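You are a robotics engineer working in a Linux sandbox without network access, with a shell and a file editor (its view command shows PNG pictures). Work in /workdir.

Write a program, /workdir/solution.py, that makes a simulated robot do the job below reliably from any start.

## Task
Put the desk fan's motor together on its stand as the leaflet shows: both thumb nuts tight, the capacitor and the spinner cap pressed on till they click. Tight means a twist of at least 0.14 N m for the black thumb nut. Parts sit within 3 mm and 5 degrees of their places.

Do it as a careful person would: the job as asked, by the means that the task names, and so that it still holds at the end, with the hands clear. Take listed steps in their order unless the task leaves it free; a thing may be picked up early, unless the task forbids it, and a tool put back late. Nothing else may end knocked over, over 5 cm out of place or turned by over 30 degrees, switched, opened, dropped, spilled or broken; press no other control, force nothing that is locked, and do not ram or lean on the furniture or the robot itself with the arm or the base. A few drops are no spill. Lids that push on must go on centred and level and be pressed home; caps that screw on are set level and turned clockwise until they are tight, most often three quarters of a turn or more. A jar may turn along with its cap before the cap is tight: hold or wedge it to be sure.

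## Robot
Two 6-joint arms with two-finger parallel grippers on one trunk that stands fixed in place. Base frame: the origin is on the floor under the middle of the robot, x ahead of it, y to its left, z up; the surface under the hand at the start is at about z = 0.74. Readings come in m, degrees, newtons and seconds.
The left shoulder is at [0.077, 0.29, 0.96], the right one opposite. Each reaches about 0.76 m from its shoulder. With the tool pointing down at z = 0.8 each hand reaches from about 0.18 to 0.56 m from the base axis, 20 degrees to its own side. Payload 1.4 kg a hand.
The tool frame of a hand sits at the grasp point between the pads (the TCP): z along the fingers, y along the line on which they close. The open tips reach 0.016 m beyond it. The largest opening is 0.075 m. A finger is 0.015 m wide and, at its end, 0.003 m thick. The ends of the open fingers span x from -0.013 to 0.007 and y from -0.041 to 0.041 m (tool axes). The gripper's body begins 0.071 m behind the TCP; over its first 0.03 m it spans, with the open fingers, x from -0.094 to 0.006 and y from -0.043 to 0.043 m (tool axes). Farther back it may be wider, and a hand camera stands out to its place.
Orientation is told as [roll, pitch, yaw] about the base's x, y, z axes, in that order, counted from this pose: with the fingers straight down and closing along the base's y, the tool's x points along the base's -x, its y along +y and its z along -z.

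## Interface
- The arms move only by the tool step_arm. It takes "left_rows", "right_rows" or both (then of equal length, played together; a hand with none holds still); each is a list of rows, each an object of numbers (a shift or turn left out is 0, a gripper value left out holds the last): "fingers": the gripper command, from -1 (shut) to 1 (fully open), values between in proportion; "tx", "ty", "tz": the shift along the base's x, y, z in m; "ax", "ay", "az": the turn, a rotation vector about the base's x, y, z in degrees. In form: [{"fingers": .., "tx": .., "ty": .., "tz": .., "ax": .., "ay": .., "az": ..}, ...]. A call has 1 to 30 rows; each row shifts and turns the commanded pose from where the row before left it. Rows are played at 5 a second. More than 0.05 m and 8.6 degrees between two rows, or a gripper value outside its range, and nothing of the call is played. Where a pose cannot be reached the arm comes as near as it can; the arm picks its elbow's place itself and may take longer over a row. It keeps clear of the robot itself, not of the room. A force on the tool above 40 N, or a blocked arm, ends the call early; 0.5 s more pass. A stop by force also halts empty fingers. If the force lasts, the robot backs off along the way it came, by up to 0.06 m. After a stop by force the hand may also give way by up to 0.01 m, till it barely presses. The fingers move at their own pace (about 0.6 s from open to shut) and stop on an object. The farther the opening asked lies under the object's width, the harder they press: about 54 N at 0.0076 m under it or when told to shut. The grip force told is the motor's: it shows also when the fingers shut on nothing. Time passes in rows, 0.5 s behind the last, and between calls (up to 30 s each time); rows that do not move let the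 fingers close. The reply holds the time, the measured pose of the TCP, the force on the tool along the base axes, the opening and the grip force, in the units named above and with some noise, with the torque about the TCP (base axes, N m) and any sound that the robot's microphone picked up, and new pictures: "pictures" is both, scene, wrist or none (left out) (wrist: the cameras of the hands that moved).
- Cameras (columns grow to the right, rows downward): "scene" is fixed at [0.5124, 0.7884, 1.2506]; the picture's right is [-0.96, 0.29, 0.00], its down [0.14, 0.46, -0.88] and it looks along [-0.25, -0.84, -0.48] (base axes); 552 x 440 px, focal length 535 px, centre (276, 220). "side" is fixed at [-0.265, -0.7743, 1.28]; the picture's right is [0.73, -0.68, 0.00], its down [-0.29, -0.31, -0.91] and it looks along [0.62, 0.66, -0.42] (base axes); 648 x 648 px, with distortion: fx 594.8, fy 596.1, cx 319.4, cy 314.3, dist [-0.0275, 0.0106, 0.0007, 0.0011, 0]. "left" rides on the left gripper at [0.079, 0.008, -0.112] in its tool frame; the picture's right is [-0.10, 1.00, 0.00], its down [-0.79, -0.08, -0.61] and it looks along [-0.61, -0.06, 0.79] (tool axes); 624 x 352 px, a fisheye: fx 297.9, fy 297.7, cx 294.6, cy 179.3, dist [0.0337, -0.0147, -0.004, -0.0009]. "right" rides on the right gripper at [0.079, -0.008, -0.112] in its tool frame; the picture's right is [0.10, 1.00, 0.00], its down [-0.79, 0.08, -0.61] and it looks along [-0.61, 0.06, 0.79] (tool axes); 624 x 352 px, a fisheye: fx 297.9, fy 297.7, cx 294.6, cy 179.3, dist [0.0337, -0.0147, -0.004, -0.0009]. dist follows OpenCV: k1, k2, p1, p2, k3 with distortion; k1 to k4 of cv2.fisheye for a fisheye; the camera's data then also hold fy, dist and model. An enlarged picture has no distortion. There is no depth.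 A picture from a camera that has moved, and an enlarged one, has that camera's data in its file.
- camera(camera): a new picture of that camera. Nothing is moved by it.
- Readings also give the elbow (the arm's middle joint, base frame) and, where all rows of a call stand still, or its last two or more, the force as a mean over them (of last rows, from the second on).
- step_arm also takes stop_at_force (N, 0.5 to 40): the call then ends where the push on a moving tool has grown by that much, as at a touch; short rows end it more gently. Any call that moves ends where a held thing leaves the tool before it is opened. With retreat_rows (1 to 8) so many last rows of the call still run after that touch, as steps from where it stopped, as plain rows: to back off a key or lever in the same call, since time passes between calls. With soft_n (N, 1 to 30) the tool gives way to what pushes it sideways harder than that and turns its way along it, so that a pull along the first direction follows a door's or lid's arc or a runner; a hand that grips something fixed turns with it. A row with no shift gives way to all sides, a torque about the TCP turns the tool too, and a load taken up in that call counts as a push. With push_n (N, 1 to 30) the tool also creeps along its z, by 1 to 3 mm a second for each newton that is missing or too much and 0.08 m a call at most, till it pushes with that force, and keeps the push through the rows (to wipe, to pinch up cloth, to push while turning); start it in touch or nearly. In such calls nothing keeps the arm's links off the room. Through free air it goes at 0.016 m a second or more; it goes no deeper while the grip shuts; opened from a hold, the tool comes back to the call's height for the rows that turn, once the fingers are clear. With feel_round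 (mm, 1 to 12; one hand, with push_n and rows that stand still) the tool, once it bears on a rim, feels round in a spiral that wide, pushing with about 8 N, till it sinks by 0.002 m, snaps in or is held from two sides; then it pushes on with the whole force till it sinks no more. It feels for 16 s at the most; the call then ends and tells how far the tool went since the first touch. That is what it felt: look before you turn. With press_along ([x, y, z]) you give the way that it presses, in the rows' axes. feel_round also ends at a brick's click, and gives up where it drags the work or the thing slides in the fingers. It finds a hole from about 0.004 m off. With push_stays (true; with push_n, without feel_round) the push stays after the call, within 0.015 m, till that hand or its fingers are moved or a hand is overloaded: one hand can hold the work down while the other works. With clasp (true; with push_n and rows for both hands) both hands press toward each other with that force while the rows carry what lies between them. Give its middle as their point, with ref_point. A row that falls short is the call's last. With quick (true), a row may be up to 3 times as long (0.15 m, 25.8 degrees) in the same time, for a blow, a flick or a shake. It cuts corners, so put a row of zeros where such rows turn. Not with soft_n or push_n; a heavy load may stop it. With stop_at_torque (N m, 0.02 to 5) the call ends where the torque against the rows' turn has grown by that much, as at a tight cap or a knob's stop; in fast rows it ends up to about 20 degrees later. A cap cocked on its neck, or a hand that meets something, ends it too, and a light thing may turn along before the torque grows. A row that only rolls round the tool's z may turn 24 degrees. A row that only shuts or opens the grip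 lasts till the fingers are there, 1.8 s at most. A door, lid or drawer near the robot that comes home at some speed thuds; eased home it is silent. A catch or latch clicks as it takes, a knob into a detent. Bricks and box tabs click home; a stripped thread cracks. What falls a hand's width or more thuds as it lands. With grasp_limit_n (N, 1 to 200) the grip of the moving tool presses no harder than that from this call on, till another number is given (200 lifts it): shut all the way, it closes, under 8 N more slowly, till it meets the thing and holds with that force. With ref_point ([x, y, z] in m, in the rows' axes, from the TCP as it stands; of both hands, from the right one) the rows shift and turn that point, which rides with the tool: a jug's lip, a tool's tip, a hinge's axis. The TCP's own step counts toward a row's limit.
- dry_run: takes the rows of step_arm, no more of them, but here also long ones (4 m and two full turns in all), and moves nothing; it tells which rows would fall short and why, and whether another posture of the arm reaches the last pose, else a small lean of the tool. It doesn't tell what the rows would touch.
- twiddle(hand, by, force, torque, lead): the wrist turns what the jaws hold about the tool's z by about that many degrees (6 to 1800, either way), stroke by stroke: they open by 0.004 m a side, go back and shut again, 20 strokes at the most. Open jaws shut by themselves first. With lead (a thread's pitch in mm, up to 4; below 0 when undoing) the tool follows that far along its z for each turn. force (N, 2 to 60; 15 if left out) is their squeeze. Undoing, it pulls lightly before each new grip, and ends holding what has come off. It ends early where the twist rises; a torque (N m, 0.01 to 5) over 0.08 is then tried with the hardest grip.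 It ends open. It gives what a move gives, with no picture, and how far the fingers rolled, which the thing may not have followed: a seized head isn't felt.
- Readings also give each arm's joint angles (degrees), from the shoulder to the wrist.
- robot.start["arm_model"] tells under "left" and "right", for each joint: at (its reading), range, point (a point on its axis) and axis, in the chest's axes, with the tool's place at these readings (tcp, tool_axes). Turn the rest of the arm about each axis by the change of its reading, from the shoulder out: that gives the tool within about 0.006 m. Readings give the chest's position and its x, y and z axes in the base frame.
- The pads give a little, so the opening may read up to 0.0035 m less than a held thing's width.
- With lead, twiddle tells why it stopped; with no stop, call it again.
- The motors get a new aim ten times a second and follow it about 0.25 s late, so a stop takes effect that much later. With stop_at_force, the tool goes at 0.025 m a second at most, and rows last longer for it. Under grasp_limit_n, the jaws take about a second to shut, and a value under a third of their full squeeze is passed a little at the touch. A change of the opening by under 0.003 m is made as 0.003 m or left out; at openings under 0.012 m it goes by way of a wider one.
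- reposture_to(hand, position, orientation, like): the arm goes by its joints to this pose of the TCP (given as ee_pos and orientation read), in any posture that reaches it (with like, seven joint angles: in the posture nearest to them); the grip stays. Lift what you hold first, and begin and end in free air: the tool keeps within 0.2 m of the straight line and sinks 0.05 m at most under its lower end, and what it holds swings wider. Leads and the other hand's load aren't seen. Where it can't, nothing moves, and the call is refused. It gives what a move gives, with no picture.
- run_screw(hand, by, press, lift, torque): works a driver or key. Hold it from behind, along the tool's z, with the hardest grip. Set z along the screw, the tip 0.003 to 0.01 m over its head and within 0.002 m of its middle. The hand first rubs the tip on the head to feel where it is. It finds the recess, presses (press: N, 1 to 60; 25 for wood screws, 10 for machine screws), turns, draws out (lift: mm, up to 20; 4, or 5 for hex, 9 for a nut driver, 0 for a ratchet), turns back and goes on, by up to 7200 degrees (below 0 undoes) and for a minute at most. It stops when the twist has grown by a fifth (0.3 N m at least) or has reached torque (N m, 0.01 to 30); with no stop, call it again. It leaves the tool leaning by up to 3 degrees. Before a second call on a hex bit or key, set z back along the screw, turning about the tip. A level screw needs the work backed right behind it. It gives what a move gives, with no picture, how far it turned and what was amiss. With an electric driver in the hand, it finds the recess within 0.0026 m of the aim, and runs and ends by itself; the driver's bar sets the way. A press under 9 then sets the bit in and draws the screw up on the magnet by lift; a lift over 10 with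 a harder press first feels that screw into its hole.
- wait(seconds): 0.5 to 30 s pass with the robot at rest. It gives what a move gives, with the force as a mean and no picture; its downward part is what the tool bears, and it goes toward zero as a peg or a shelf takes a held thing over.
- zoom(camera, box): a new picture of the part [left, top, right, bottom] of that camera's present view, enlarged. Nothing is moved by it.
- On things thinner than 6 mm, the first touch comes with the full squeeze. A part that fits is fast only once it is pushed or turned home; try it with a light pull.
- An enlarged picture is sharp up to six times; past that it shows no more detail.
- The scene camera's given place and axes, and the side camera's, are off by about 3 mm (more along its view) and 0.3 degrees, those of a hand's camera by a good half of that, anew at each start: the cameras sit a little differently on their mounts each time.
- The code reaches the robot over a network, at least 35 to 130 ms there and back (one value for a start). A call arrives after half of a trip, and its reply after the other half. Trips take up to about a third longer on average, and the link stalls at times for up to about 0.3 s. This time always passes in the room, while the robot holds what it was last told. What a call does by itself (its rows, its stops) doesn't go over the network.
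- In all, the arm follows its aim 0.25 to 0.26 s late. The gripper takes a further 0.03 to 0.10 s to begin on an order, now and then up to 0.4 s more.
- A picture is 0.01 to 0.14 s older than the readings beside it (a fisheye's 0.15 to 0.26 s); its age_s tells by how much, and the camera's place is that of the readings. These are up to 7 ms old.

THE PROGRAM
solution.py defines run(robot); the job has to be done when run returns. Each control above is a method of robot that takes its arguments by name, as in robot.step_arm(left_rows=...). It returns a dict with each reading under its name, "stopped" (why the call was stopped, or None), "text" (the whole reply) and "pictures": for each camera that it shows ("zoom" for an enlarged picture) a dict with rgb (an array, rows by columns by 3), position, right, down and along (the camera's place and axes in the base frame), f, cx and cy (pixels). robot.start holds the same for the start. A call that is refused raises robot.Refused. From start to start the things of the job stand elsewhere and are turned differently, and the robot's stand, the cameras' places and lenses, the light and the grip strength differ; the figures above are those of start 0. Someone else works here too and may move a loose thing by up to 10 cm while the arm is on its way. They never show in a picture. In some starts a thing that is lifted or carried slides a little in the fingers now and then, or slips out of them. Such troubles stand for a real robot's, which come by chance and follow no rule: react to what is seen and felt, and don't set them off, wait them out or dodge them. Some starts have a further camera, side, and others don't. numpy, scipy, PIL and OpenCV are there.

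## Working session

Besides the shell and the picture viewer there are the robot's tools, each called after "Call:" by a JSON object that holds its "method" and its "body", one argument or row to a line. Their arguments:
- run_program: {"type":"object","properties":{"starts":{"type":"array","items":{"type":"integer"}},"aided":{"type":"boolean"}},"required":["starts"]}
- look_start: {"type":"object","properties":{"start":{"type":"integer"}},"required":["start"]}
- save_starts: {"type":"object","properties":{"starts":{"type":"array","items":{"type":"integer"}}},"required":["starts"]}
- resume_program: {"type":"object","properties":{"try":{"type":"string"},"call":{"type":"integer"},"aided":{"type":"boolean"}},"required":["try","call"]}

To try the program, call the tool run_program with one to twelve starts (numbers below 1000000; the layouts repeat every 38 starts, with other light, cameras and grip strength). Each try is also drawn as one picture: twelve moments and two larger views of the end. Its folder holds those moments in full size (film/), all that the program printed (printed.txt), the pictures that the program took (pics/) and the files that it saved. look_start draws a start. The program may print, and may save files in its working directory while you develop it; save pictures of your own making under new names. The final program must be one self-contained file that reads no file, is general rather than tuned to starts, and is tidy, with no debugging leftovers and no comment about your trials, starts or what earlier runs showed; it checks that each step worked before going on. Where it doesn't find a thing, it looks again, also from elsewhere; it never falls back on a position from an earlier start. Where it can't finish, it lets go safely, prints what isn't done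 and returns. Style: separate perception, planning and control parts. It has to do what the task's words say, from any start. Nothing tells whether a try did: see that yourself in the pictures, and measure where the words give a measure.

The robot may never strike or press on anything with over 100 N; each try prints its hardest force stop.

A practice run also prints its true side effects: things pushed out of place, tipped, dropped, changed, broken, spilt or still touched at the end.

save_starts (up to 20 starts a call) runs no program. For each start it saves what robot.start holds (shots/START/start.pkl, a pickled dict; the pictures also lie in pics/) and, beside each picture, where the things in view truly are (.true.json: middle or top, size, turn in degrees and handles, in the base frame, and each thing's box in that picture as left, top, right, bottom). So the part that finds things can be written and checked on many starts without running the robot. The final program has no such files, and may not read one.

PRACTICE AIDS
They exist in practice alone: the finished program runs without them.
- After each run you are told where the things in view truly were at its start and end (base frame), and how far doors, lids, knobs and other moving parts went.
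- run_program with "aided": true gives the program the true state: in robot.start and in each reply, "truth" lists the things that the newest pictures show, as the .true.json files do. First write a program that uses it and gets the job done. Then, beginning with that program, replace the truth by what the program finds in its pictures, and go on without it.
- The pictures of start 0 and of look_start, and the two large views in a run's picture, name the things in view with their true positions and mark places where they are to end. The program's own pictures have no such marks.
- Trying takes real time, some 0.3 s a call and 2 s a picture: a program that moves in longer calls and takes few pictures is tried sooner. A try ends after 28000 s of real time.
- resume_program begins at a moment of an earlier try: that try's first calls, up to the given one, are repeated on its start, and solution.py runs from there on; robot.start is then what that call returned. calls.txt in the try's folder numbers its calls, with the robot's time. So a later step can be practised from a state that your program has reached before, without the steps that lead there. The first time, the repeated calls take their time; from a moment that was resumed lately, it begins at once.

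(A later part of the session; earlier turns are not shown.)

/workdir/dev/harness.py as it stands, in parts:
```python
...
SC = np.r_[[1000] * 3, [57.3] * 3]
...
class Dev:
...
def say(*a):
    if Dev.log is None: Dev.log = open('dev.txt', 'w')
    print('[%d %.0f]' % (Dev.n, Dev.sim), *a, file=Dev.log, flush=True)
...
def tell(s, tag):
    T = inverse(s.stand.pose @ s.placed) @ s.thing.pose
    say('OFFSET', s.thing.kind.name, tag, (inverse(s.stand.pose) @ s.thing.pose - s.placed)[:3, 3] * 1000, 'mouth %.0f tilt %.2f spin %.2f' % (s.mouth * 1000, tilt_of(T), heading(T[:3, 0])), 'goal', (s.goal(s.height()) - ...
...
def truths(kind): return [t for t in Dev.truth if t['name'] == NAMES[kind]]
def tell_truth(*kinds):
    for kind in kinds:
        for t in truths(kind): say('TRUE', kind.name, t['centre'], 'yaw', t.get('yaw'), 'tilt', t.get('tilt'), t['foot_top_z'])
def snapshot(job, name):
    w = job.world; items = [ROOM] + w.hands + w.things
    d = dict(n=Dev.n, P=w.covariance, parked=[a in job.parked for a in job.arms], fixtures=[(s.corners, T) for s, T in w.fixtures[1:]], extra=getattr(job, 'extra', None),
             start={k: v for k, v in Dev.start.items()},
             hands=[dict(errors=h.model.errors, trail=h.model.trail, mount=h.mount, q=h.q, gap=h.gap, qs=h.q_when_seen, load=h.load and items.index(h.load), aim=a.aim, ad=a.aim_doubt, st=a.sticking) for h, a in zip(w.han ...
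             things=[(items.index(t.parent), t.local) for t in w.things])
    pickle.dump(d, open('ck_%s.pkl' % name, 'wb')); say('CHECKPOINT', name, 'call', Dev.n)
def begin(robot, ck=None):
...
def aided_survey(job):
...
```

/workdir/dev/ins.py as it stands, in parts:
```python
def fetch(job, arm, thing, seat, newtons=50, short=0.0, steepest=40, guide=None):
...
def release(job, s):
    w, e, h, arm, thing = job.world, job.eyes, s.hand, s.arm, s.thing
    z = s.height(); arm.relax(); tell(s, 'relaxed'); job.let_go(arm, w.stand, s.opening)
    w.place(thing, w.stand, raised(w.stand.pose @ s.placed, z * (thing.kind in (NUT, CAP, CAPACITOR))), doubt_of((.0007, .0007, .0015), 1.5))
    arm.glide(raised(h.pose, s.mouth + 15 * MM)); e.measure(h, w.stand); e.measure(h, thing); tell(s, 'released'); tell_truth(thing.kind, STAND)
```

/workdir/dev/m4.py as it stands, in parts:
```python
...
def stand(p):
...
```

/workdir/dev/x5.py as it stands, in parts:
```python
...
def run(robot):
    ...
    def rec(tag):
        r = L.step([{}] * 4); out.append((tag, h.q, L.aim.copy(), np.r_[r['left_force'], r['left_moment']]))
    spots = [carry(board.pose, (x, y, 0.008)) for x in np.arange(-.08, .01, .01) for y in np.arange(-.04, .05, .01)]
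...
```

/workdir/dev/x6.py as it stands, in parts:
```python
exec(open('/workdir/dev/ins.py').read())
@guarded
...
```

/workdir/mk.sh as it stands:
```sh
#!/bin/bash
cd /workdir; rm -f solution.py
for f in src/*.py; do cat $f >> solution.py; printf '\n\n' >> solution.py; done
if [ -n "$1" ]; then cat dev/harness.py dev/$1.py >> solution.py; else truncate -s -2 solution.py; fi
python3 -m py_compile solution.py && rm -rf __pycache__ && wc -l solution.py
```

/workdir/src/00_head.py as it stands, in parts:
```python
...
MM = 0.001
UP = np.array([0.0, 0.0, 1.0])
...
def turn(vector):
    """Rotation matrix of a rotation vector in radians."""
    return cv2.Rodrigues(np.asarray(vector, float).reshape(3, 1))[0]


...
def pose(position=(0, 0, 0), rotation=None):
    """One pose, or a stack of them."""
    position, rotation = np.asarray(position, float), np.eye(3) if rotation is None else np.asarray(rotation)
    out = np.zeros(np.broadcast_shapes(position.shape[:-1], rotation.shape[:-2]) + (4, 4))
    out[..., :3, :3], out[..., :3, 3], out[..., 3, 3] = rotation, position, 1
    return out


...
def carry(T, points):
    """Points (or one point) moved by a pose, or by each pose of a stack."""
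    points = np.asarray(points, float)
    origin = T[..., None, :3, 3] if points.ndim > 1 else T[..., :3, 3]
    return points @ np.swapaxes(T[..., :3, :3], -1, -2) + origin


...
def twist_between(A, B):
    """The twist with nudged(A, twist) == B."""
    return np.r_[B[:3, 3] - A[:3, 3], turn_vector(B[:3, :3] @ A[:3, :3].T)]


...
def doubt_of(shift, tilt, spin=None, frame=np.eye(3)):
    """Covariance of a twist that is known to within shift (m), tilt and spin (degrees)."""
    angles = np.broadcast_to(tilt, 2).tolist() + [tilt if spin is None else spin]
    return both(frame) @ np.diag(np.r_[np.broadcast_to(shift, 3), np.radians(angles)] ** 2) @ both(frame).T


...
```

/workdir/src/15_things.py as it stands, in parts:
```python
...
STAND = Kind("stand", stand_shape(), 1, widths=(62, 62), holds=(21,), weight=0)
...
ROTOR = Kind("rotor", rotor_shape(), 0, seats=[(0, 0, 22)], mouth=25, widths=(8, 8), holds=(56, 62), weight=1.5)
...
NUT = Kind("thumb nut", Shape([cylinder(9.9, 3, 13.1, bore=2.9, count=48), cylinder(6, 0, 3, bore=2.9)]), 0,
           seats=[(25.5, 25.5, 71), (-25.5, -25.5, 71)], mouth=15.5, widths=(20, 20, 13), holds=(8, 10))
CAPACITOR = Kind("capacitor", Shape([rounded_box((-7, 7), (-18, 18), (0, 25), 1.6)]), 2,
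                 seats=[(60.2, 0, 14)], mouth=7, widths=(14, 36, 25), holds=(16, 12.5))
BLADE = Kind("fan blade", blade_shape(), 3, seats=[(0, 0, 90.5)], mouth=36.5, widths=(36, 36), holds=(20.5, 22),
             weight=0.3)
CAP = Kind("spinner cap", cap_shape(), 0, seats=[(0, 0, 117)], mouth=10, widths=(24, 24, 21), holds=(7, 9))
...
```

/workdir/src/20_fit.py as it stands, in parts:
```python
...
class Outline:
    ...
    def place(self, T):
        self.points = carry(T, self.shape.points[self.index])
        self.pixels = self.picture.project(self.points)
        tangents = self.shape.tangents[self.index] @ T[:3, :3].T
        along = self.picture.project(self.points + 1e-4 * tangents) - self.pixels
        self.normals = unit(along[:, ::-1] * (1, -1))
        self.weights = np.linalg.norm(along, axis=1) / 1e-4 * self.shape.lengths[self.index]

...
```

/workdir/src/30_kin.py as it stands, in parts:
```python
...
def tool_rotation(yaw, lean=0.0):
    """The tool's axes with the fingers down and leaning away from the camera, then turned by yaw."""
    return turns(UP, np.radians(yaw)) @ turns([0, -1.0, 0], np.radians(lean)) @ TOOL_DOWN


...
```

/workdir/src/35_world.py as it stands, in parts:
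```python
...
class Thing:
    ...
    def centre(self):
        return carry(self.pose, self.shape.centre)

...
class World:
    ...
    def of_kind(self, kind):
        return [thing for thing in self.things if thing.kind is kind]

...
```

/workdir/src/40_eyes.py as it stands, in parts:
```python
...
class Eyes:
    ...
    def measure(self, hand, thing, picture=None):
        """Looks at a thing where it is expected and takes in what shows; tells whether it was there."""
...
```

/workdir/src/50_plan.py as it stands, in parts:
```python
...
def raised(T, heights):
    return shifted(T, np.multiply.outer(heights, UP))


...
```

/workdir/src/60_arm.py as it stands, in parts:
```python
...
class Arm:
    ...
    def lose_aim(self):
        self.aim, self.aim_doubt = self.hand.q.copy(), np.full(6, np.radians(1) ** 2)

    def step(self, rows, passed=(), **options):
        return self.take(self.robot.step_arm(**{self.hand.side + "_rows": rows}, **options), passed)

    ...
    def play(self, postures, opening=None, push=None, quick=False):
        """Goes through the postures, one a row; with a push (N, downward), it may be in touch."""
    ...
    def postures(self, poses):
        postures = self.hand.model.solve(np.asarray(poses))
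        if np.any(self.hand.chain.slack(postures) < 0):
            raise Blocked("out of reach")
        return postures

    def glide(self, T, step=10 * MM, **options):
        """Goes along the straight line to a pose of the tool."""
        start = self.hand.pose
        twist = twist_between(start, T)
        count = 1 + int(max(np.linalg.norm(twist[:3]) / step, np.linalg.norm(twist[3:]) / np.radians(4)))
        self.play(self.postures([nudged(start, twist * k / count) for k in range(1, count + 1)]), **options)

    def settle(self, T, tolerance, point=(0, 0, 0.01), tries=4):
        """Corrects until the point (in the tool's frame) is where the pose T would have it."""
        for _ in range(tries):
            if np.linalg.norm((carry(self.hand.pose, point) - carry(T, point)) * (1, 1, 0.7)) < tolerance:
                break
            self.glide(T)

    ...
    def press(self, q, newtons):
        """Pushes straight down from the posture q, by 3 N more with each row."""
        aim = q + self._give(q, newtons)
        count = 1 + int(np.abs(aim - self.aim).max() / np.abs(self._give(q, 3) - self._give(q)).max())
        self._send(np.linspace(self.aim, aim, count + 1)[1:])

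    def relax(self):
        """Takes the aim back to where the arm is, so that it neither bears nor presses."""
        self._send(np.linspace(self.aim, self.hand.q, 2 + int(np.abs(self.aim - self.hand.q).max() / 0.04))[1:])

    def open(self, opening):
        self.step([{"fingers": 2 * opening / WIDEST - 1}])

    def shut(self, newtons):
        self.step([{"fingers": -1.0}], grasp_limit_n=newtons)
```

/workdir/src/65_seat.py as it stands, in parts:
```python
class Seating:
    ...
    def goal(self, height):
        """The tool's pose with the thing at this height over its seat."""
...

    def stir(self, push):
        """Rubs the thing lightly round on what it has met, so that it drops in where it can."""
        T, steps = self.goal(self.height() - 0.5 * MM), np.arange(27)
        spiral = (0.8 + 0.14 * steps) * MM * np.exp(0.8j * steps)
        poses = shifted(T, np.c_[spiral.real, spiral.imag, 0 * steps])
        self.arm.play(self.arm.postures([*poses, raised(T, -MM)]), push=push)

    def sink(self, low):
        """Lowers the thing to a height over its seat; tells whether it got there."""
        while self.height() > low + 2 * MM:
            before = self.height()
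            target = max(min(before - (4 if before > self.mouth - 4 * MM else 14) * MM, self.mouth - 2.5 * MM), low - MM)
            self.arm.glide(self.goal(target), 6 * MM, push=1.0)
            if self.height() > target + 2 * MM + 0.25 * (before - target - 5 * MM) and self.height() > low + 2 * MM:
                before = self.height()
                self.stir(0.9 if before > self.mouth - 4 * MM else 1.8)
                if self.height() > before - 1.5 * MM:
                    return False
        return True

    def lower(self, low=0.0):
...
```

```bash
cd /workdir && grep -B1 -E "STROKE" runs/022_start31/dev.txt | grep -v '^--' | sed -E 's/.*step l [0-9]+ .*F (\[.*\]) M (\[[^]]*\]) g [0-9.]+/F \1 M \2/' | paste - - | sed -E 's/ +/ /g; s/gap.*//' | cut -c1-230; grep -E "NUT|CHECK" runs/022_start31/dev.txt | tr '\n' ' '; grep -c -i "click\|crack" runs/022_start31/dev.txt
```

```text
F [1.8, -3.3, 0.8] M [0.04, 0.05, 0.0] 	[230 420] STROKE 0 -36.0 [0.816, 0.829] stand -47.0 off [ 1.98 -1.33 -0.27 -0.29 -0.18 -0.07] lag [-0.11 -0.66 0.8 0.04 0.15 -0.09] 
F [2.5, -2.7, 0.3] M [-0.02, -0.08, 0.02] 	[235 427] STROKE 1 -125.0 [0.815, 0.828] stand -47.0 off [ 0.74 -1.62 -1.73 -0.24 0.21 0.01] lag [-0.17 -0.9 0.91 -0.15 0.37 -0.21] 
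F [-2.0, 0.3, 0.6] M [0.02, -0.04, 0.02] 	[239 434] STROKE 2 145.0 [0.815, 0.828] stand -47.0 off [ 1.24 -0.99 -0.95 -0.51 -0.08 -0.18] lag [-0.05 -0.46 0.33 0.39 0.37 0.09] 
F [2.2, -3.6, 0.3] M [0.0, -0.05, 0.03] 	[243 442] STROKE 3 55.0 [0.815, 0.828] stand -47.0 off [ 1.52 -1.22 -0.26 -0.25 -0.15 0.02] lag [-0.14 -0.63 0.75 0.02 0.13 -0.22] 
F [1.9, -3.0, 0.0] M [0.04, -0.02, -0.01] 	[247 449] STROKE 4 -35.0 [0.815, 0.828] stand -47.0 off [ 1.34 -1.09 -0.48 -0.49 0.05 0.02] lag [-0.02 -0.57 0.65 0.06 0.44 -0.1 ] 
F [1.5, -2.3, 1.0] M [0.02, -0.07, 0.07] 	[252 457] STROKE 5 -125.0 [0.815, 0.828] stand -47.0 off [ 1.34 -1.48 0.47 -0.48 -0.09 0.02] lag [-0.09 -0.47 0.69 0.02 0.34 -0.19] 
F [1.6, -2.9, -0.2] M [-0.02, -0.04, 0.05] 	[256 464] STROKE 6 145.0 [0.814, 0.827] stand -47.0 off [ 1.25 -1.68 -0.73 -0.48 -0.09 0.02] lag [-0.12 -0.59 0.59 0.24 0.34 -0.23] 
F [1.4, -1.9, 0.7] M [0.01, 0.03, 0.06] 	[260 471] STROKE 7 55.0 [0.814, 0.827] stand -47.0 off [ 1.96 -0.98 0.18 -0.43 -0.17 0.12] lag [-0.02 -0.52 0.69 0.11 0.25 -0.24] 
F [1.7, -2.4, -0.1] M [0.02, -0.03, 0.01] 	[264 479] STROKE 8 -35.0 [0.814, 0.827] stand -47.0 off [ 1.27 -1.58 -0.77 -0.45 0.05 0.11] lag [-0.08 -0.69 0.78 0.03 0.41 -0.3 ] 
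F [3.1, -3.5, 0.7] M [-0.02, -0.05, 0.05] 	[269 487] STROKE 9 -124.0 [0.814, 0.827] stand -47.0 off [ 1.87 -1.61 0.7 -0.4 -0.41 0.21] lag [-0.17 -0.44 0.63 0.24 0.07 -0.49] 
F [-2.8, 1.3, 0.1] M [0.06, -0.07, 0.06] 	[273 494] STROKE 10 145.0 [0.814, 0.827] stand -47.0 off [ 1.48 -1.1 0.42 -0.46 -0.46 -0.08] lag [-0.14 -0.21 0.17 0.55 0.09 -0.16] 
F [2.9, -3.1, 1.1] M [0.07, 0.08, 0.04] 	[277 501] STROKE 11 55.0 [0.813, 0.826] stand -47.0 off [ 1.77 -1.8 0.43 -0.56 -0.51 0.22] lag [-0.18 -0.31 0.34 0.59 0.12 -0.51] 
F [2.4, -4.5, 0.2] M [-0.03, 0.0, 0.02] 	[281 508] STROKE 12 -35.0 [0.813, 0.826] stand -47.0 off [ 2.09 -1.69 0.39 -0.56 -0.29 -0.19] lag [-0.06 -0.42 0.55 0.32 0.09 0.02] 
F [1.6, -3.5, 0.8] M [0.02, 0.0, 0.05] 	[286 516] STROKE 13 -125.0 [0.813, 0.826] stand -47.0 off [ 2.7 -1.62 -0.89 -0.55 -0.52 0.2 ] lag [-0.08 -0.54 0.4 0.75 0.11 -0.38] 
F [2.3, -2.6, 0.5] M [0.05, -0.03, 0.03] 	[290 523] STROKE 14 145.0 [0.813, 0.826] stand -47.0 off [ 2.48 -1.82 -0.46 -0.57 -0.65 0. ] lag [-0.14 -0.38 0.21 0.89 0.04 -0.25] 
F [2.0, -3.8, 0.3] M [0.06, -0.09, 0.03] 	[294 530] STROKE 15 55.0 [0.813, 0.826] stand -47.0 off [ 2.6 -1.73 -0.31 -0.38 -0.41 0.09] lag [-0.12 -0.64 0.72 0.33 0.05 -0.31] 
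F [2.1, -4.1, -0.4] M [0.02, -0.05, 0.06] 	[298 538] STROKE 16 -35.0 [0.812, 0.825] stand -47.0 off [ 2.82 -1.41 -2.48 -0.65 -0.48 -0.4 ] lag [ 0.01 -0.53 0.01 1.17 0.22 0.32] 
F [-0.1, -1.9, 0.7] M [-0.03, -0.12, 0.02] 	[303 545] STROKE 17 -125.0 [0.812, 0.825] stand -47.0 off [ 1.9 -1.81 -0.29 -0.53 -0.59 -0.53] lag [-0.17 -0.24 0.03 0.86 0.05 0.26] 
F [2.9, -2.9, 1.3] M [0.04, 0.04, 0.01] 	[307 552] STROKE 18 145.0 [0.812, 0.825] stand -47.0 off [ 2.42 -1.71 -1.01 -0.47 -0.54 0.07] lag [-0.14 -0.52 0.33 0.77 0.04 -0.31] 
F [2.2, -2.2, -0.7] M [0.08, -0.02, 0.0] 	[311 560] STROKE 19 55.0 [0.812, 0.825] stand -47.0 off [ 2.19 -1.52 0.05 -0.53 -0.81 -0.1 ] lag [-0.31 -0.14 -0.09 1.06 -0.1 -0.2 ] 
F [3.9, -3.8, 0.8] M [0.02, -0.01, 0.01] 	[315 567] STROKE 20 -35.0 [0.812, 0.825] stand -47.0 off [ 2.9 -1.72 -0.88 -0.35 -0.7 -0.22] lag [-0.17 -0.49 0.3 0.84 -0.16 -0.05] 
F [4.0, -3.5, -0.8] M [0.06, 0.0, 0.02] 	[320 574] STROKE 21 -125.0 [0.811, 0.824] stand -47.0 off [ 3.28 -1.62 -0.47 -0.65 -0.93 -0.12] lag [-0.1 -0.21 -0.1 1.32 -0.08 -0.09] 
F [2.1, -2.8, 0.4] M [0.0, 0.01, 0.06] 	[324 582] STROKE 22 145.0 [0.811, 0.824] stand -47.0 off [ 3.39 -1.93 -0.21 -0.49 -0.82 -0.02] lag [-0.14 -0.42 0.33 0.92 -0.14 -0.23] 
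F [3.4, -4.1, 0.5] M [0.03, 0.0, 0.05] 	[328 589] STROKE 23 55.0 [0.811, 0.824] stand -47.0 off [ 2.7 -2.01 0.09 -0.77 -0.76 0.08] lag [-0.11 -0.18 0.04 1.11 0.11 -0.3 ] 
F [3.4, -3.3, 0.5] M [0.03, 0.03, 0.13] 	[332 596] STROKE 24 14.0 [0.811, 0.824] stand -47.0 off [ 2.19 -2.49 0.17 -0.84 -0.68 0.49] lag [-0.21 -0.22 0.16 1.03 0.22 -0.79] 
F [1.4, -3.2, 2.0] M [-0.03, 0.04, 0.03] 	[337 604] STROKE 25 9.0 [0.811, 0.824] stand -47.0 off [ 1.79 -2.94 0.06 -0.84 -0.41 0.16] lag [-0.22 -0.34 0.38 0.71 0.4 -0.45] 
F [-0.1, -0.7, 0.8] M [-0.01, 0.09, 0.02] 	[341 611] STROKE 26 7.0 [0.811, 0.824] stand -47.0 off [ 1.83 -2.78 0.07 -1.15 -0.84 0.07] lag [-0.22 0.12 -0.45 1.61 0.35 -0.37] 
F [1.6, -2.3, 0.9] M [0.02, -0.04, 0.0] 	[345 618] STROKE 27 5.0 [0.811, 0.824] stand -47.0 off [ 2.08 -2.66 -0.02 -1.09 -0.92 -0.04] lag [-0.22 0.12 -0.5 1.66 0.25 -0.25] 
F [1.8, 0.6, 0.0] M [0.03, 0.03, 0.05] 	[349 625] STROKE 28 -4.0 [0.811, 0.824] stand -47.0 off [ 8.16 1.33 -0.1 -0.55 -2.12 0.39] lag [ 0.25 0. -0.6 2.42 -0.95 -0.19] 
F [2.6, -4.3, 0.2] M [0.08, -0.01, 0.05] 	[354 633] STROKE 29 -5.0 [0.811, 0.824] stand -47.0 off [ 2.89 -1.91 0.26 -1.26 -1.19 0.35] lag [-0.12 0.3 -0.79 2.06 0.19 -0.52] 
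F [0.9, -4.0, 1.2] M [0.02, -0.07, 0.03] 	[358 640] STROKE 30 -6.0 [0.811, 0.824] stand -47.0 off [ 3.08 -2.03 0.07 -1.07 -1.3 0.45] lag [-0.21 0.18 -0.66 2.03 -0.02 -0.7 ] 
F [2.4, -4.1, 0.7] M [0.02, 0.02, 0.06] 	[362 647] STROKE 31 -7.0 [0.811, 0.824] stand -47.0 off [ 3.09 -1.72 0.26 -1.12 -1.22 0.45] lag [-0.15 0.21 -0.65 1.96 0.07 -0.64] 
F [0.5, -3.6, 1.8] M [0.1, -0.06, 0.08] 	[366 654] STROKE 32 -7.0 [0.811, 0.824] stand -47.0 off [ 3.1 -1.4 0.07 -1.26 -1.19 0.45] lag [-0.07 0.31 -0.84 2.12 0.19 -0.55] 
F [1.7, -3.7, 0.2] M [0.02, -0.03, 0.07] 	[371 662] STROKE 33 -8.0 [0.811, 0.824] stand -47.0 off [ 3.4 -1.86 0.3 -1.43 -1.55 0.35] lag [-0.14 0.54 -1.23 2.66 0.09 -0.52] 
[228 416] CHECKPOINT nut_ready call 228 [233 423] NUT [-26.   -25.51  76.68] [250 452] NUT [-25.8 -25.6  76.2] [267 482] NUT [-25.63 -25.66  75.8 ] [284 512] NUT [-25.49 -25.7   75.46] [301 541] NUT [-25.37 -25.72  75.16] [318 570] NUT [-25.25 -25.77  74.86] [335 599] NUT [-25.12 -25.78  74.56] [352 629] NUT [-25.01 -25.78  74.34] [369 657] NUT [-24.94 -25.8   74.15] 0
```

```bash
cd /workdir && grep -E "^\[33[2-5] " runs/022_start31/dev.txt | cut -c1-100; cat > dev/x3.py <<'E'
exec(open('/workdir/dev/ins.py').read())
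@guarded
def run(robot):
    now = dict(robot.start)
    job = begin(robot, '/workdir/runs/022_start31/ck_nut_ready.pkl'); w, e, P = job.world, job.eyes, job.planner; L, R = job.arms
    h = L.hand; nut = min(w.of_kind(NUT), key=lambda t: t.centre[1]); seat = min(NUT.seats, key=lambda T: np.linalg.norm((w.stand.pose @ T)[:2, 3] - h.base[:2]))
    Dev.n = 334; L.step([{}]); L.lose_aim(); w.place(nut, w.stand, w.stand.pose @ seat, doubt_of(0.0005, 0.5))
    def at(a, z): R_ = tool_rotation(a); return pose(carry(w.stand.pose @ seat, (0, 0, z + 0.009)) - R_ @ (0.001, 0, 0.010), R_)
    L.glide(at(-70, 0.02)); e.measure(h, w.stand); e.measure(h, nut); L.glide(at(-70, 0.0)); L.settle(at(-70, 0.0), 0.001); snapshot(job, 'seated')
    def report(tag, a, r):
        t = min(truths(NUT), key=lambda t: np.linalg.norm(np.array(t['centre']) - nut.centre))
        say('STROKE', tag, a, t['yaw'], 'stand', truths(STAND)[0]['yaw'], 'off', twist_between(at(a, 0), h.pose) * SC, 'lag', np.degrees(L.aim - h.q), 'Mz', r['left_moment'][2], r['left_grasp_force'], 'crack' in L.text)
    for force in (30, 200, 200, 200):
        L.shut(force); report(force, -70, L.step([{}] * 3))
        for a in (-72, -74, -77, -80, -85, -90, -100, -110, -120):
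            L.glide(at(a, 0), push=0.0); report(force, a, L.step([{}] * 2))
        L.relax(); L.open(0.028); L.glide(at(-70, 0)); L.settle(at(-70, 0.0), 0.001)
E
./mk.sh x3
```

```text
[332 596]    step l 9 {'quick': True} [402.2  53.3 824.2] F [3.4, -3.3, 0.5] M [0.03, 0.03, 0.13] g 
[332 596] STROKE 24 14.0 [0.811, 0.824] stand -47.0 off [ 2.19 -2.49  0.17 -0.84 -0.68  0.49] lag [-
[333 597]    step l 1  [400.9  55.1 824.1] F [1.2, -1.0, -1.0] M [-0.04, -0.03, 0.03] g 27.9  
[334 599]    step l 9 {'quick': True} [400.2  51.8 827.6] F [-5.3, 2.1, -0.2] M [-0.04, -0.02, -0.05
[334 599] BACK [-0.71 -1.77 -0.01 -0.15 -0.01 -0.1 ]
[335 599] match thumb nut score 0.71 share 0.96 inn [ 1.02 -0.83 -3.12  0.03 -0.56 -3.28] sd [0.23 0
[335 599] NUT [-25.12 -25.78  74.56]
1709 solution.py
```

Call:
{"method": "resume_program", "body": {
  "try": "022_start31",
  "call": 334,
  "aided": true
}}

```text
start 31: the program ran to its end; ended at 718 s after 101 calls; force stops 0; side effects: fan rotor is still touched; picture: runs/023_start31/film.png
truly, at the start (base frame, m): blue motor stand middle [0.446, 0.037, 0.783], turned -47.0 degrees; bronze bush middle [0.429, 0.322, 0.756], turned 159.0 degrees; wound stator middle [0.335, -0.134, 0.765], turned 160.0 degrees; rotor with its shaft middle [0.51, 0.324, 0.804], turned -87.0 degrees; red fibre collar middle [0.521, 0.268, 0.753], turned -105.0 degrees; front motor shell middle [0.281, -0.337, 0.755], turned -72.0 degrees; teal fan blade middle [0.462, -0.237, 0.761], turned -95.0 degrees; black thumb nut middle [0.256, 0.371, 0.746], turned -121.0 degrees; black thumb nut middle [0.289, 0.269, 0.754], turned 44.0 degrees; yellow run capacitor middle [0.334, 0.266, 0.755], turned -30.0 degrees; white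 spinner cap middle [0.405, 0.366, 0.758], turned -146.0 degrees; small fan parts board middle [0.415, 0.319, 0.752], turned -87.0 degrees; large fan parts board middle [0.418, -0.225, 0.744], turned -95.0 degrees; fan motor leaflet middle [0.686, -0.016, 0.873], turned -89.0 degrees; red t-shirt middle [0.691, 0.339, 0.772], its own corners (two of the hem, then the upper outer ends) [[0.687, 0.418, 0.741], [0.695, 0.346, 0.741], [0.593, 0.29, 0.741], [0.768, 0.394, 0.741]], the middle of its top edge [0.669, 0.256, 0.745], 20% lying open
truly, at the end (base frame, m): blue motor stand middle [0.446, 0.037, 0.783], turned -47.0 degrees; wound stator middle [0.437, 0.046, 0.786], turned 133.0 degrees; rotor with its shaft middle [0.437, 0.045, 0.814], turned -124.0 degrees; front motor shell middle [0.437, 0.046, 0.805], turned 43.0 degrees; teal fan blade middle [0.462, -0.237, 0.761], turned -95.0 degrees; black thumb nut middle [0.256, 0.371, 0.746], turned -121.0 degrees; black thumb nut middle [0.401, 0.047, 0.817], turned -23.0 degrees; yellow run capacitor middle [0.333, 0.266, 0.755], turned -89.0 degrees; white spinner cap middle [0.404, 0.366, 0.758], turned -146.0 degrees; fan motor leaflet middle [0.686, -0.016, 0.873], turned -89.0 degrees; large fan parts board middle [0.418, -0.225, 0.744], turned -95.0 degrees; small fan parts board middle [0.414, 0.32, 0.752], turned -87.0 degrees; mug middle [0.07, -0.61, 0.847], turned 110.0 degrees; red t-shirt middle [0.691, 0.339, 0.772], its own corners (two of the hem, then the upper outer ends) [[0.687, 0.418, 0.741], [0.695, 0.346, 0.741], [0.593, 0.29, 0.741], [0.768, 0.394, 0.741]], the middle of its top edge [0.669, 0.256, 0.745], 20% lying open; green water bowl middle [-0.02, -0.73, 0.828], turned 90.0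 degrees
calls 435 sim 717.6 real 786 cpu 6
```

```bash
cd /workdir && grep -E "STROKE|CHECK" runs/023_start31/dev.txt | sed -E 's/ +/ /g; s/^\[[0-9 ]*\] STROKE//; s/stand -47.0//' | cut -c1-150
```

```text
[340 605] CHECKPOINT seated call 340
 30 -70 14.0  off [-0.04 0.07 -0.82 0. -0.05 0.06] lag [ 0.2 0.64 -0.46 -0.09 0.01 -0.01] Mz 0.05 30.6 False
 30 -72 13.0  off [-0.11 -0.05 -0.46 -0.13 -0.11 0.86] lag [ 0.28 -0.58 0.16 0.3 0.04 -1.03] Mz 0.13 31.2 False
 30 -74 13.0  off [-0.37 0. -0.43 0. 0.04 1.26] lag [ 0.29 -0.79 0.51 0.16 0.02 -1.42] Mz 0.15 31.3 False
 30 -77 12.0  off [-0.52 0.33 -0.48 -0.23 -0.03 0.95] lag [ 0.33 -0.46 -0.06 0.2 0.15 -1.07] Mz 0.16 31.3 False
 30 -80 12.0  off [-0.28 0.16 -0.5 -0.21 0.08 1.14] lag [ 0.37 -0.67 0.31 0.34 0.41 -1.23] Mz 0.12 31.2 False
 30 -85 12.0  off [-0.11 0.33 -0.51 -0.15 0.12 0.84] lag [ 0.36 -0.72 0.4 -0.15 0.38 -0.92] Mz 0.09 30.5 False
 30 -90 12.0  off [ 0.44 0.07 -0.39 0. -0.03 0.64] lag [ 0.29 -0.83 0.59 -0.23 0.17 -0.8 ] Mz 0.05 29.3 False
 30 -100 12.0  off [ 0.05 -0.98 -0.51 -0.32 0.04 0.52] lag [ 0.25 -0.74 0.47 -0.03 0.27 -0.72] Mz 0.05 30.3 False
 30 -110 7.0  off [ 0.23 -1.31 -0.41 -0.51 -0.18 1.62] lag [ 0.26 -0.71 0.45 0.26 0.45 -1.81] Mz 0.18 31.8 False
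 30 -120 0.0  off [ 0.18 -1.33 -0.51 -0.78 -0.34 1.92] lag [ 0.27 -0.49 0.05 0.74 0.54 -2.11] Mz 0.25 32.5 False
 200 -70 -1.0  off [-0.1 -0.36 0.59 -0.09 -0.09 0.12] lag [ 0.02 0.09 -0.42 0.26 0.21 0.13] Mz -0.02 52.0 False
 200 -72 -1.0  off [-0.02 -0.54 0.53 -0.25 -0.14 1.46] lag [ 0.31 -0.56 0.38 -0.03 0.11 -1.6 ] Mz 0.22 51.9 False
 200 -74 -2.0  off [-0.19 -0.37 0.58 -0.19 -0.13 2.06] lag [ 0.35 -0.63 0.51 0.07 0.27 -2.16] Mz 0.26 51.9 False
 200 -77 -4.0  off [ 0.05 -0.53 0.49 -0.36 -0.17 2.35] lag [ 0.41 -0.6 0.46 0.02 0.37 -2.4 ] Mz 0.3 51.6 False
 200 -80 -7.0  off [ 0.1 -0.5 0.52 -0.41 -0.26 2.45] lag [ 0.4 -0.52 0.33 0.17 0.34 -2.5 ] Mz 0.29 52.1 False
 200 -85 -11.0  off [ 0.17 -0.62 0.48 -0.51 -0.13 2.64] lag [ 0.46 -0.63 0.55 0.04 0.5 -2.64] Mz 0.38 51.7 False
 200 -90 -15.0  off [ 0.34 -0.75 0.58 -0.58 -0.17 2.73] lag [ 0.46 -0.64 0.59 0.08 0.53 -2.72] Mz 0.38 51.5 False
 200 -100 -18.0  off [ 0.55 -0.22 0.49 -0.57 -0.26 2.92] lag [ 0.48 -0.61 0.51 0.2 0.45 -2.9 ] Mz 0.36 51.9 False
 200 -110 -19.0  off [ 0.75 0.63 0.39 -0.57 -0.05 1.81] lag [ 0.55 -0.53 0.35 0.13 0.59 -1.72] Mz 0.24 52.4 False
 200 -120 -19.0  off [ 0.88 -0.38 0.38 -0.19 -0.17 0.72] lag [ 0.28 -0.72 0.6 -0.11 0.22 -0.9 ] Mz 0.03 52.0 False
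 200 -70 -19.0  off [ 0.07 -0.29 -0.82 0.01 -0.05 -0.06] lag [-0.03 -0.67 -0.08 0.18 0.14 0.28] Mz -0.05 52.0 False
 200 -72 -19.0  off [ 0.29 -0.35 -0.76 -0.25 -0.04 0.65] lag [ 0.32 -0.68 0.3 0.3 0.17 -0.8 ] Mz 0.09 51.6 False
 200 -74 -19.0  off [ 0.09 -0.3 -0.79 -0.14 -0.01 0.32] lag [ 0.29 -0.7 0.31 0.43 0.31 -0.53] Mz 0.06 52.3 False
 200 -77 -19.0  off [ 0.47 -0.07 -0.88 -0.31 0.05 0.34] lag [ 0.37 -0.68 0.27 0.08 0.48 -0.44] Mz 0.01 51.8 False
 200 -80 -19.0  off [ 0.51 -0.58 -0.77 -0.15 0.1 -0.16] lag [ 0.25 -0.86 0.6 0.01 0.38 -0.05] Mz -0.02 51.8 False
 200 -85 -19.0  off [ 0.27 -1.09 -0.88 -0.32 0.01 0.33] lag [ 0.25 -0.77 0.44 0.05 0.45 -0.55] Mz 0.02 51.9 False
 200 -90 -19.0  off [ 0.23 -1.26 -0.77 -0.75 -0.26 2.03] lag [ 0.38 -0.5 0.05 0.66 0.6 -2.11] Mz 0.28 52.1 False
 200 -100 -21.0  off [ 0.16 -0.71 -0.93 -0.65 -0.15 2.72] lag [ 0.44 -0.72 0.38 0.4 0.59 -2.75] Mz 0.38 52.7 False
 200 -110 -22.0  off [ 0.24 0.41 -0.81 -0.72 -0.12 2.11] lag [ 0.53 -0.47 -0.04 0.59 0.66 -2.05] Mz 0.28 51.9 False
 200 -120 -22.0  off [ 0.8 0.26 -0.9 -0.47 -0.25 1.12] lag [ 0.4 -0.53 -0. 0.56 0.38 -1.19] Mz 0.14 51.9 False
 200 -70 -22.0  off [-0.33 0.48 -0.56 0.03 0.17 0.06] lag [ 0.25 0.61 -0.41 0.18 0.08 0.25] Mz -0.02 51.8 False
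 200 -72 -22.0  off [-0.2 0.65 -0.16 -0.04 -0.08 0.96] lag [ 0.34 -0.54 0.14 0.01 0.18 -1.1 ] Mz 0.16 51.8 False
 200 -74 -22.0  off [-0.37 0.72 -0.19 -0.17 -0.02 1.05] lag [ 0.38 -0.47 0.02 0.3 0.12 -1.15] Mz 0.12 51.9 False
 200 -77 -22.0  off [-0.22 0.74 -0.26 -0.2 -0.13 1.05] lag [ 0.38 -0.39 -0.12 0.47 0.27 -1.15] Mz 0.08 51.8 False
 200 -80 -22.0  off [-0.08 0.35 -0.26 -0.17 -0.01 0.65] lag [ 0.34 -0.56 0.18 0.43 0.32 -0.79] Mz 0.08 52.0 False
 200 -85 -22.0  off [ 0.07 -0.71 -0.16 -0.2 0.02 -0.16] lag [ 0.2 -0.66 0.38 -0.08 0.36 -0.11] Mz -0.02 52.0 False
 200 -90 -22.0  off [ 0.24 -1.01 -0.22 -0.31 0.06 1.03] lag [ 0.3 -0.85 0.75 -0.2 0.48 -1.2 ] Mz 0.13 51.6 False
 200 -100 -23.0  off [ 0.17 -1.22 -0.33 -0.78 -0.24 3.1 ] lag [ 0.45 -0.65 0.43 0.46 0.62 -3.15] Mz 0.39 52.2 False
 200 -110 -23.0  off [ 0.75 -0.07 -0.34 -0.61 -0.06 2.41] lag [ 0.51 -0.76 0.59 0.16 0.61 -2.38] Mz 0.34 52.3 False
 200 -120 -24.0  off [ 1.2 0.25 -0.45 -0.24 -0.04 1.21] lag [ 0.43 -0.88 0.7 -0.1 0.35 -1.26] Mz 0.12 52.1 False
```

```bash
cd /workdir && python3 - <<'E'
p='src/65_seat.py'; s=open(p).read()
a=s.index('    def stir(self, push):'); b=s.index('    def sink(self, low):')
s=s[:a]+'''    def stir(self, widest, rocking):
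        """Rubs the thing lightly round on what it has met, in a spiral, and rocks it by so many degrees."""
        height, steps = self.height() - 0.5 * MM, np.arange(27)
        T, pivot = self.goal(height), carry(self.stand.pose @ raised(self.placed, height), self.thing.shape.centre * UP)
        spiral = np.linspace(0.2, 1, 27) * widest * np.exp(1j * (0.8 * steps + self.eyes.random.uniform(0, 7)))
        cone = np.radians(rocking) * np.minimum(np.minimum(steps + 1, 26 - steps) / 3, 1) * np.exp(0.55j * steps)
        poses = [pose(pivot + (a.real, a.imag, 0), turn((b.real, b.imag, 0))) @ pose(-pivot) @ T
                 for a, b in zip(spiral, cone)]
        self.arm.play(self.arm.postures([*poses, raised(T, -1.5 * MM)]), push=0.9)

'''+s[b:]
s=s.replace('''                self.stir(0.9 if before > self.mouth - 4 * MM else 1.8)
''','''                self.stir(*((4.4 * MM, 0) if before > self.mouth - 4 * MM else (1.5 * MM, 4)))
''')
open(p,'w').write(s)
E
cat > dev/x3.py <<'E'
exec(open('/workdir/dev/ins.py').read())
def pressing(job, s, arm):
    q = arm.postures(s.goal(s.height()))
    for n in (3, 6, 10, 14, 18, 22, 27, 32, 37):
        arm.press(q, n); tell(s, 'press %d' % n); tell_truth(s.thing.kind)
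        if 'click' in arm.text: break
@guarded
def run(robot):
    if robot.start['time_s'] == 0:
        job = begin(robot); w, e, P = job.world, job.eyes, job.planner; L, R = job.arms; one = lambda k: w.of_kind(k)[0]
        aided_survey(job); snapshot(job, 'survey')
        s = fetch(job, L, one(CAPACITOR), CAPACITOR.seats[0]); snapshot(job, 'held')
        try: s.lower(0.0025)
        except Setback as x: say(x)
        snapshot(job, 'over'); tell_truth(CAPACITOR); pressing(job, s, L); release(job, s); snapshot(job, 'after_cap')
        return
    job = begin(robot, '/workdir/runs/017_start31/ck_after_shell.pkl'); w, e, P = job.world, job.eyes, job.planner; L, R = job.arms; one = lambda k: w.of_kind(k)[0]
    s = fetch(job, R, one(BLADE), BLADE.seats[0], guide=one(ROTOR)); s.lower(0); release(job, s); snapshot(job, 'after_blade')
    s = fetch(job, L, one(CAP), CAP.seats[0], guide=one(ROTOR)); snapshot(job, 'held')
    try: s.lower(0.004)
    except Setback as x: say(x)
    snapshot(job, 'over'); pressing(job, s, L); release(job, s)
E
./mk.sh x3
```

```text
1717 solution.py
```

Call:
{"method": "resume_program", "body": {
  "try": "017_start31",
  "call": 199,
  "aided": true
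}}

```text
start 31: the program ran to its end; ended at 486 s after 67 calls; force stops 0; side effects: none; picture: runs/024_start31/film.png
truly, at the start (base frame, m): blue motor stand middle [0.446, 0.037, 0.783], turned -47.0 degrees; bronze bush middle [0.429, 0.322, 0.756], turned 159.0 degrees; wound stator middle [0.335, -0.134, 0.765], turned 160.0 degrees; rotor with its shaft middle [0.51, 0.324, 0.804], turned -87.0 degrees; red fibre collar middle [0.521, 0.268, 0.753], turned -105.0 degrees; front motor shell middle [0.281, -0.337, 0.755], turned -72.0 degrees; teal fan blade middle [0.462, -0.237, 0.761], turned -95.0 degrees; black thumb nut middle [0.256, 0.371, 0.746], turned -121.0 degrees; black thumb nut middle [0.289, 0.269, 0.754], turned 44.0 degrees; yellow run capacitor middle [0.334, 0.266, 0.755], turned -30.0 degrees; white spinner cap middle [0.405, 0.366, 0.758], turned -146.0 degrees; small fan parts board middle [0.415, 0.319, 0.752], turned -87.0 degrees; large fan parts board middle [0.418, -0.225, 0.744], turned -95.0 degrees; fan motor leaflet middle [0.686, -0.016, 0.873], turned -89.0 degrees; red t-shirt middle [0.691, 0.339, 0.772], its own corners (two of the hem, then the upper outer ends) [[0.687, 0.418, 0.741], [0.695, 0.346, 0.741], [0.593, 0.29, 0.741], [0.768, 0.394, 0.741]], the middle of its top edge [0.669, 0.256, 0.745], 20% lying open
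truly, at the end (base frame, m): blue motor stand middle [0.446, 0.037, 0.783], turned -47.0 degrees; wound stator middle [0.437, 0.046, 0.786], turned 133.0 degrees; rotor with its shaft middle [0.438, 0.046, 0.814], turned -123.0 degrees; front motor shell middle [0.438, 0.046, 0.805], turned 43.0 degrees; teal fan blade middle [0.437, 0.037, 0.843], turned -61.0 degrees; black thumb nut middle [0.256, 0.371, 0.746], turned -121.0 degrees; black thumb nut middle [0.289, 0.269, 0.754], turned 44.0 degrees; yellow run capacitor middle [0.333, 0.266, 0.755], turned -101.0 degrees; white spinner cap middle [0.438, 0.046, 0.866], turned 85.0 degrees; fan motor leaflet middle [0.686, -0.016, 0.873], turned -89.0 degrees; mug middle [0.07, -0.61, 0.847], turned 110.0 degrees; large fan parts board middle [0.418, -0.225, 0.744], turned -95.0 degrees; small fan parts board middle [0.414, 0.32, 0.752], turned -87.0 degrees; red t-shirt middle [0.691, 0.339, 0.772], its own corners (two of the hem, then the upper outer ends) [[0.687, 0.418, 0.741], [0.695, 0.346, 0.741], [0.593, 0.29, 0.741], [0.768, 0.394, 0.741]], the middle of its top edge [0.669, 0.256, 0.745], 20% lying open
calls 266 sim 485.6 real 282 cpu 42
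```

Call:
{"method": "run_program", "body": {
  "starts": [34,0],
  "aided": true
}}

```text
start 34: the program ran to its end; ended at 107 s after 31 calls; force stops 0; side effects: none; picture: runs/025_start34/film.png
truly, at the start (base frame, m): blue motor stand middle [0.444, -0.017, 0.783], turned 10.0 degrees; bronze bush middle [0.404, 0.336, 0.756], turned -173.0 degrees; wound stator middle [0.263, -0.186, 0.765], turned 70.0 degrees; rotor with its shaft middle [0.455, 0.275, 0.804], turned -90.0 degrees; red fibre collar middle [0.492, 0.226, 0.753], turned -60.0 degrees; front motor shell middle [0.261, -0.329, 0.758], turned 107.0 degrees; teal fan blade middle [0.424, -0.31, 0.761], turned -164.0 degrees; black thumb nut middle [0.207, 0.339, 0.746], turned 147.0 degrees; black thumb nut middle [0.295, 0.274, 0.754], turned -77.0 degrees; yellow run capacitor middle [0.26, 0.239, 0.76], turned -90.0 degrees; white spinner cap middle [0.187, 0.305, 0.751], turned 40.0 degrees; large fan parts board middle [0.352, -0.263, 0.744], turned -87.0 degrees; small fan parts board middle [0.36, 0.275, 0.752], turned -90.0 degrees; fan motor leaflet middle [0.651, -0.049, 0.873], turned -90.0 degrees; steel test chassis middle [0.53, 0.15, 1.391], turned -90.0 degrees; red t-shirt middle [0.641, 0.289, 0.772], its own corners (two of the hem, then the upper outer ends) [[0.637, 0.368, 0.741], [0.645, 0.296, 0.741], [0.543, 0.24, 0.741], [0.718, 0.344, 0.741]], the middle of its top edge [0.619, 0.205, 0.745], 20% lying open
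truly, at the end (base frame, m): blue motor stand middle [0.444, -0.017, 0.783], turned 10.0 degrees; bronze bush middle [0.404, 0.336, 0.756], turned -173.0 degrees; wound stator middle [0.263, -0.186, 0.765], turned 70.0 degrees; rotor with its shaft middle [0.455, 0.275, 0.804], turned -90.0 degrees; red fibre collar middle [0.492, 0.226, 0.753], turned -60.0 degrees; front motor shell middle [0.261, -0.329, 0.758], turned 107.0 degrees; teal fan blade middle [0.424, -0.31, 0.761], turned -164.0 degrees; black thumb nut middle [0.207, 0.339, 0.746], turned 147.0 degrees; black thumb nut middle [0.295, 0.274, 0.754], turned -77.0 degrees; yellow run capacitor middle [0.26, 0.239, 0.76], turned -90.0 degrees; white spinner cap middle [0.187, 0.305, 0.751], turned 40.0 degrees; small fan parts board middle [0.36, 0.275, 0.752], turned -90.0 degrees; large fan parts board middle [0.352, -0.263, 0.744], turned -87.0 degrees; mug middle [0.02, -0.66, 0.847], turned 110.0 degrees; red t-shirt middle [0.641, 0.289, 0.772], its own corners (two of the hem, then the upper outer ends) [[0.637, 0.368, 0.741], [0.645, 0.296, 0.741], [0.543, 0.24, 0.741], [0.718, 0.344, 0.741]], the middle of its top edge [0.619, 0.205, 0.745], 20% lying open
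Traceback (most recent call last):
  File "solution.py", line 1692, in run
    try: body(robot)
         ~~~~^^^^^^^
  File "solution.py", line 1707, in run
    s = fetch(job, L, one(CAPACITOR), CAPACITOR.seats[0]); snapshot(job, 'held')
  File "<string>", line 11, in fetch
UnboundLocalError: cannot access local variable 'g' where it is not associated with a value

calls 31 sim 107.0 real 192 cpu 77

start 0: the program ran to its end; ended at 179 s after 99 calls; force stops 0; side effects: none; picture: runs/025_start0/film.png
truly, at the start (base frame, m): blue motor stand middle [0.4, -0.017, 0.783], turned 69.0 degrees; bronze bush middle [0.361, 0.157, 0.756], turned 90.0 degrees; wound stator middle [0.252, -0.223, 0.763], turned 100.0 degrees; rotor with its shaft middle [0.455, 0.225, 0.804], turned -90.0 degrees; red fibre collar middle [0.433, 0.322, 0.746], turned -2.0 degrees; front motor shell middle [0.2, -0.393, 0.755], turned -174.0 degrees; teal fan blade middle [0.427, -0.38, 0.761], turned 163.0 degrees; black thumb nut middle [0.373, 0.288, 0.754], turned 81.0 degrees; black thumb nut middle [0.325, 0.189, 0.754], turned -90.0 degrees; yellow run capacitor middle [0.26, 0.189, 0.76], turned -90.0 degrees; white spinner cap middle [0.224, 0.306, 0.754], turned 163.0 degrees; small fan parts board middle [0.36, 0.225, 0.752], turned -90.0 degrees; large fan parts board middle [0.365, -0.339, 0.744], turned -94.0 degrees; fan motor leaflet middle [0.651, -0.118, 0.873], turned -91.0 degrees; red t-shirt middle [0.641, 0.239, 0.772], its own corners (two of the hem, then the upper outer ends) [[0.637, 0.318, 0.741], [0.645, 0.246, 0.741], [0.543, 0.19, 0.741], [0.718, 0.294, 0.741]], the middle of its top edge [0.619, 0.155, 0.745], 20% lying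 open; steel test chassis middle [0.53, 0.1, 1.391], turned -90.0 degrees
truly, at the end (base frame, m): blue motor stand middle [0.4, -0.017, 0.783], turned 69.0 degrees; bronze bush middle [0.361, 0.157, 0.756], turned 90.0 degrees; wound stator middle [0.252, -0.223, 0.763], turned 100.0 degrees; rotor with its shaft middle [0.455, 0.225, 0.804], turned -90.0 degrees; red fibre collar middle [0.433, 0.322, 0.746], turned -2.0 degrees; front motor shell middle [0.2, -0.393, 0.755], turned -174.0 degrees; teal fan blade middle [0.427, -0.38, 0.761], turned 163.0 degrees; black thumb nut middle [0.373, 0.288, 0.754], turned 81.0 degrees; black thumb nut middle [0.325, 0.189, 0.754], turned -90.0 degrees; yellow run capacitor middle [0.412, 0.032, 0.772], turned 68.0 degrees; white spinner cap middle [0.224, 0.306, 0.754], turned 163.0 degrees; small fan parts board middle [0.36, 0.225, 0.752], turned -90.0 degrees; large fan parts board middle [0.365, -0.339, 0.744], turned -94.0 degrees; fan motor leaflet middle [0.651, -0.118, 0.873], turned -91.0 degrees; red t-shirt middle [0.641, 0.239, 0.772], its own corners (two of the hem, then the upper outer ends) [[0.637, 0.318, 0.741], [0.645, 0.246, 0.741], [0.543, 0.19, 0.741], [0.718, 0.294, 0.741]], the middle of its top edge [0.619, 0.155, 0.745], 20% lying open; mug middle [0.02, -0.71, 0.847], turned 110.0 degrees
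calls 99 sim 178.4 real 346 cpu 38
```

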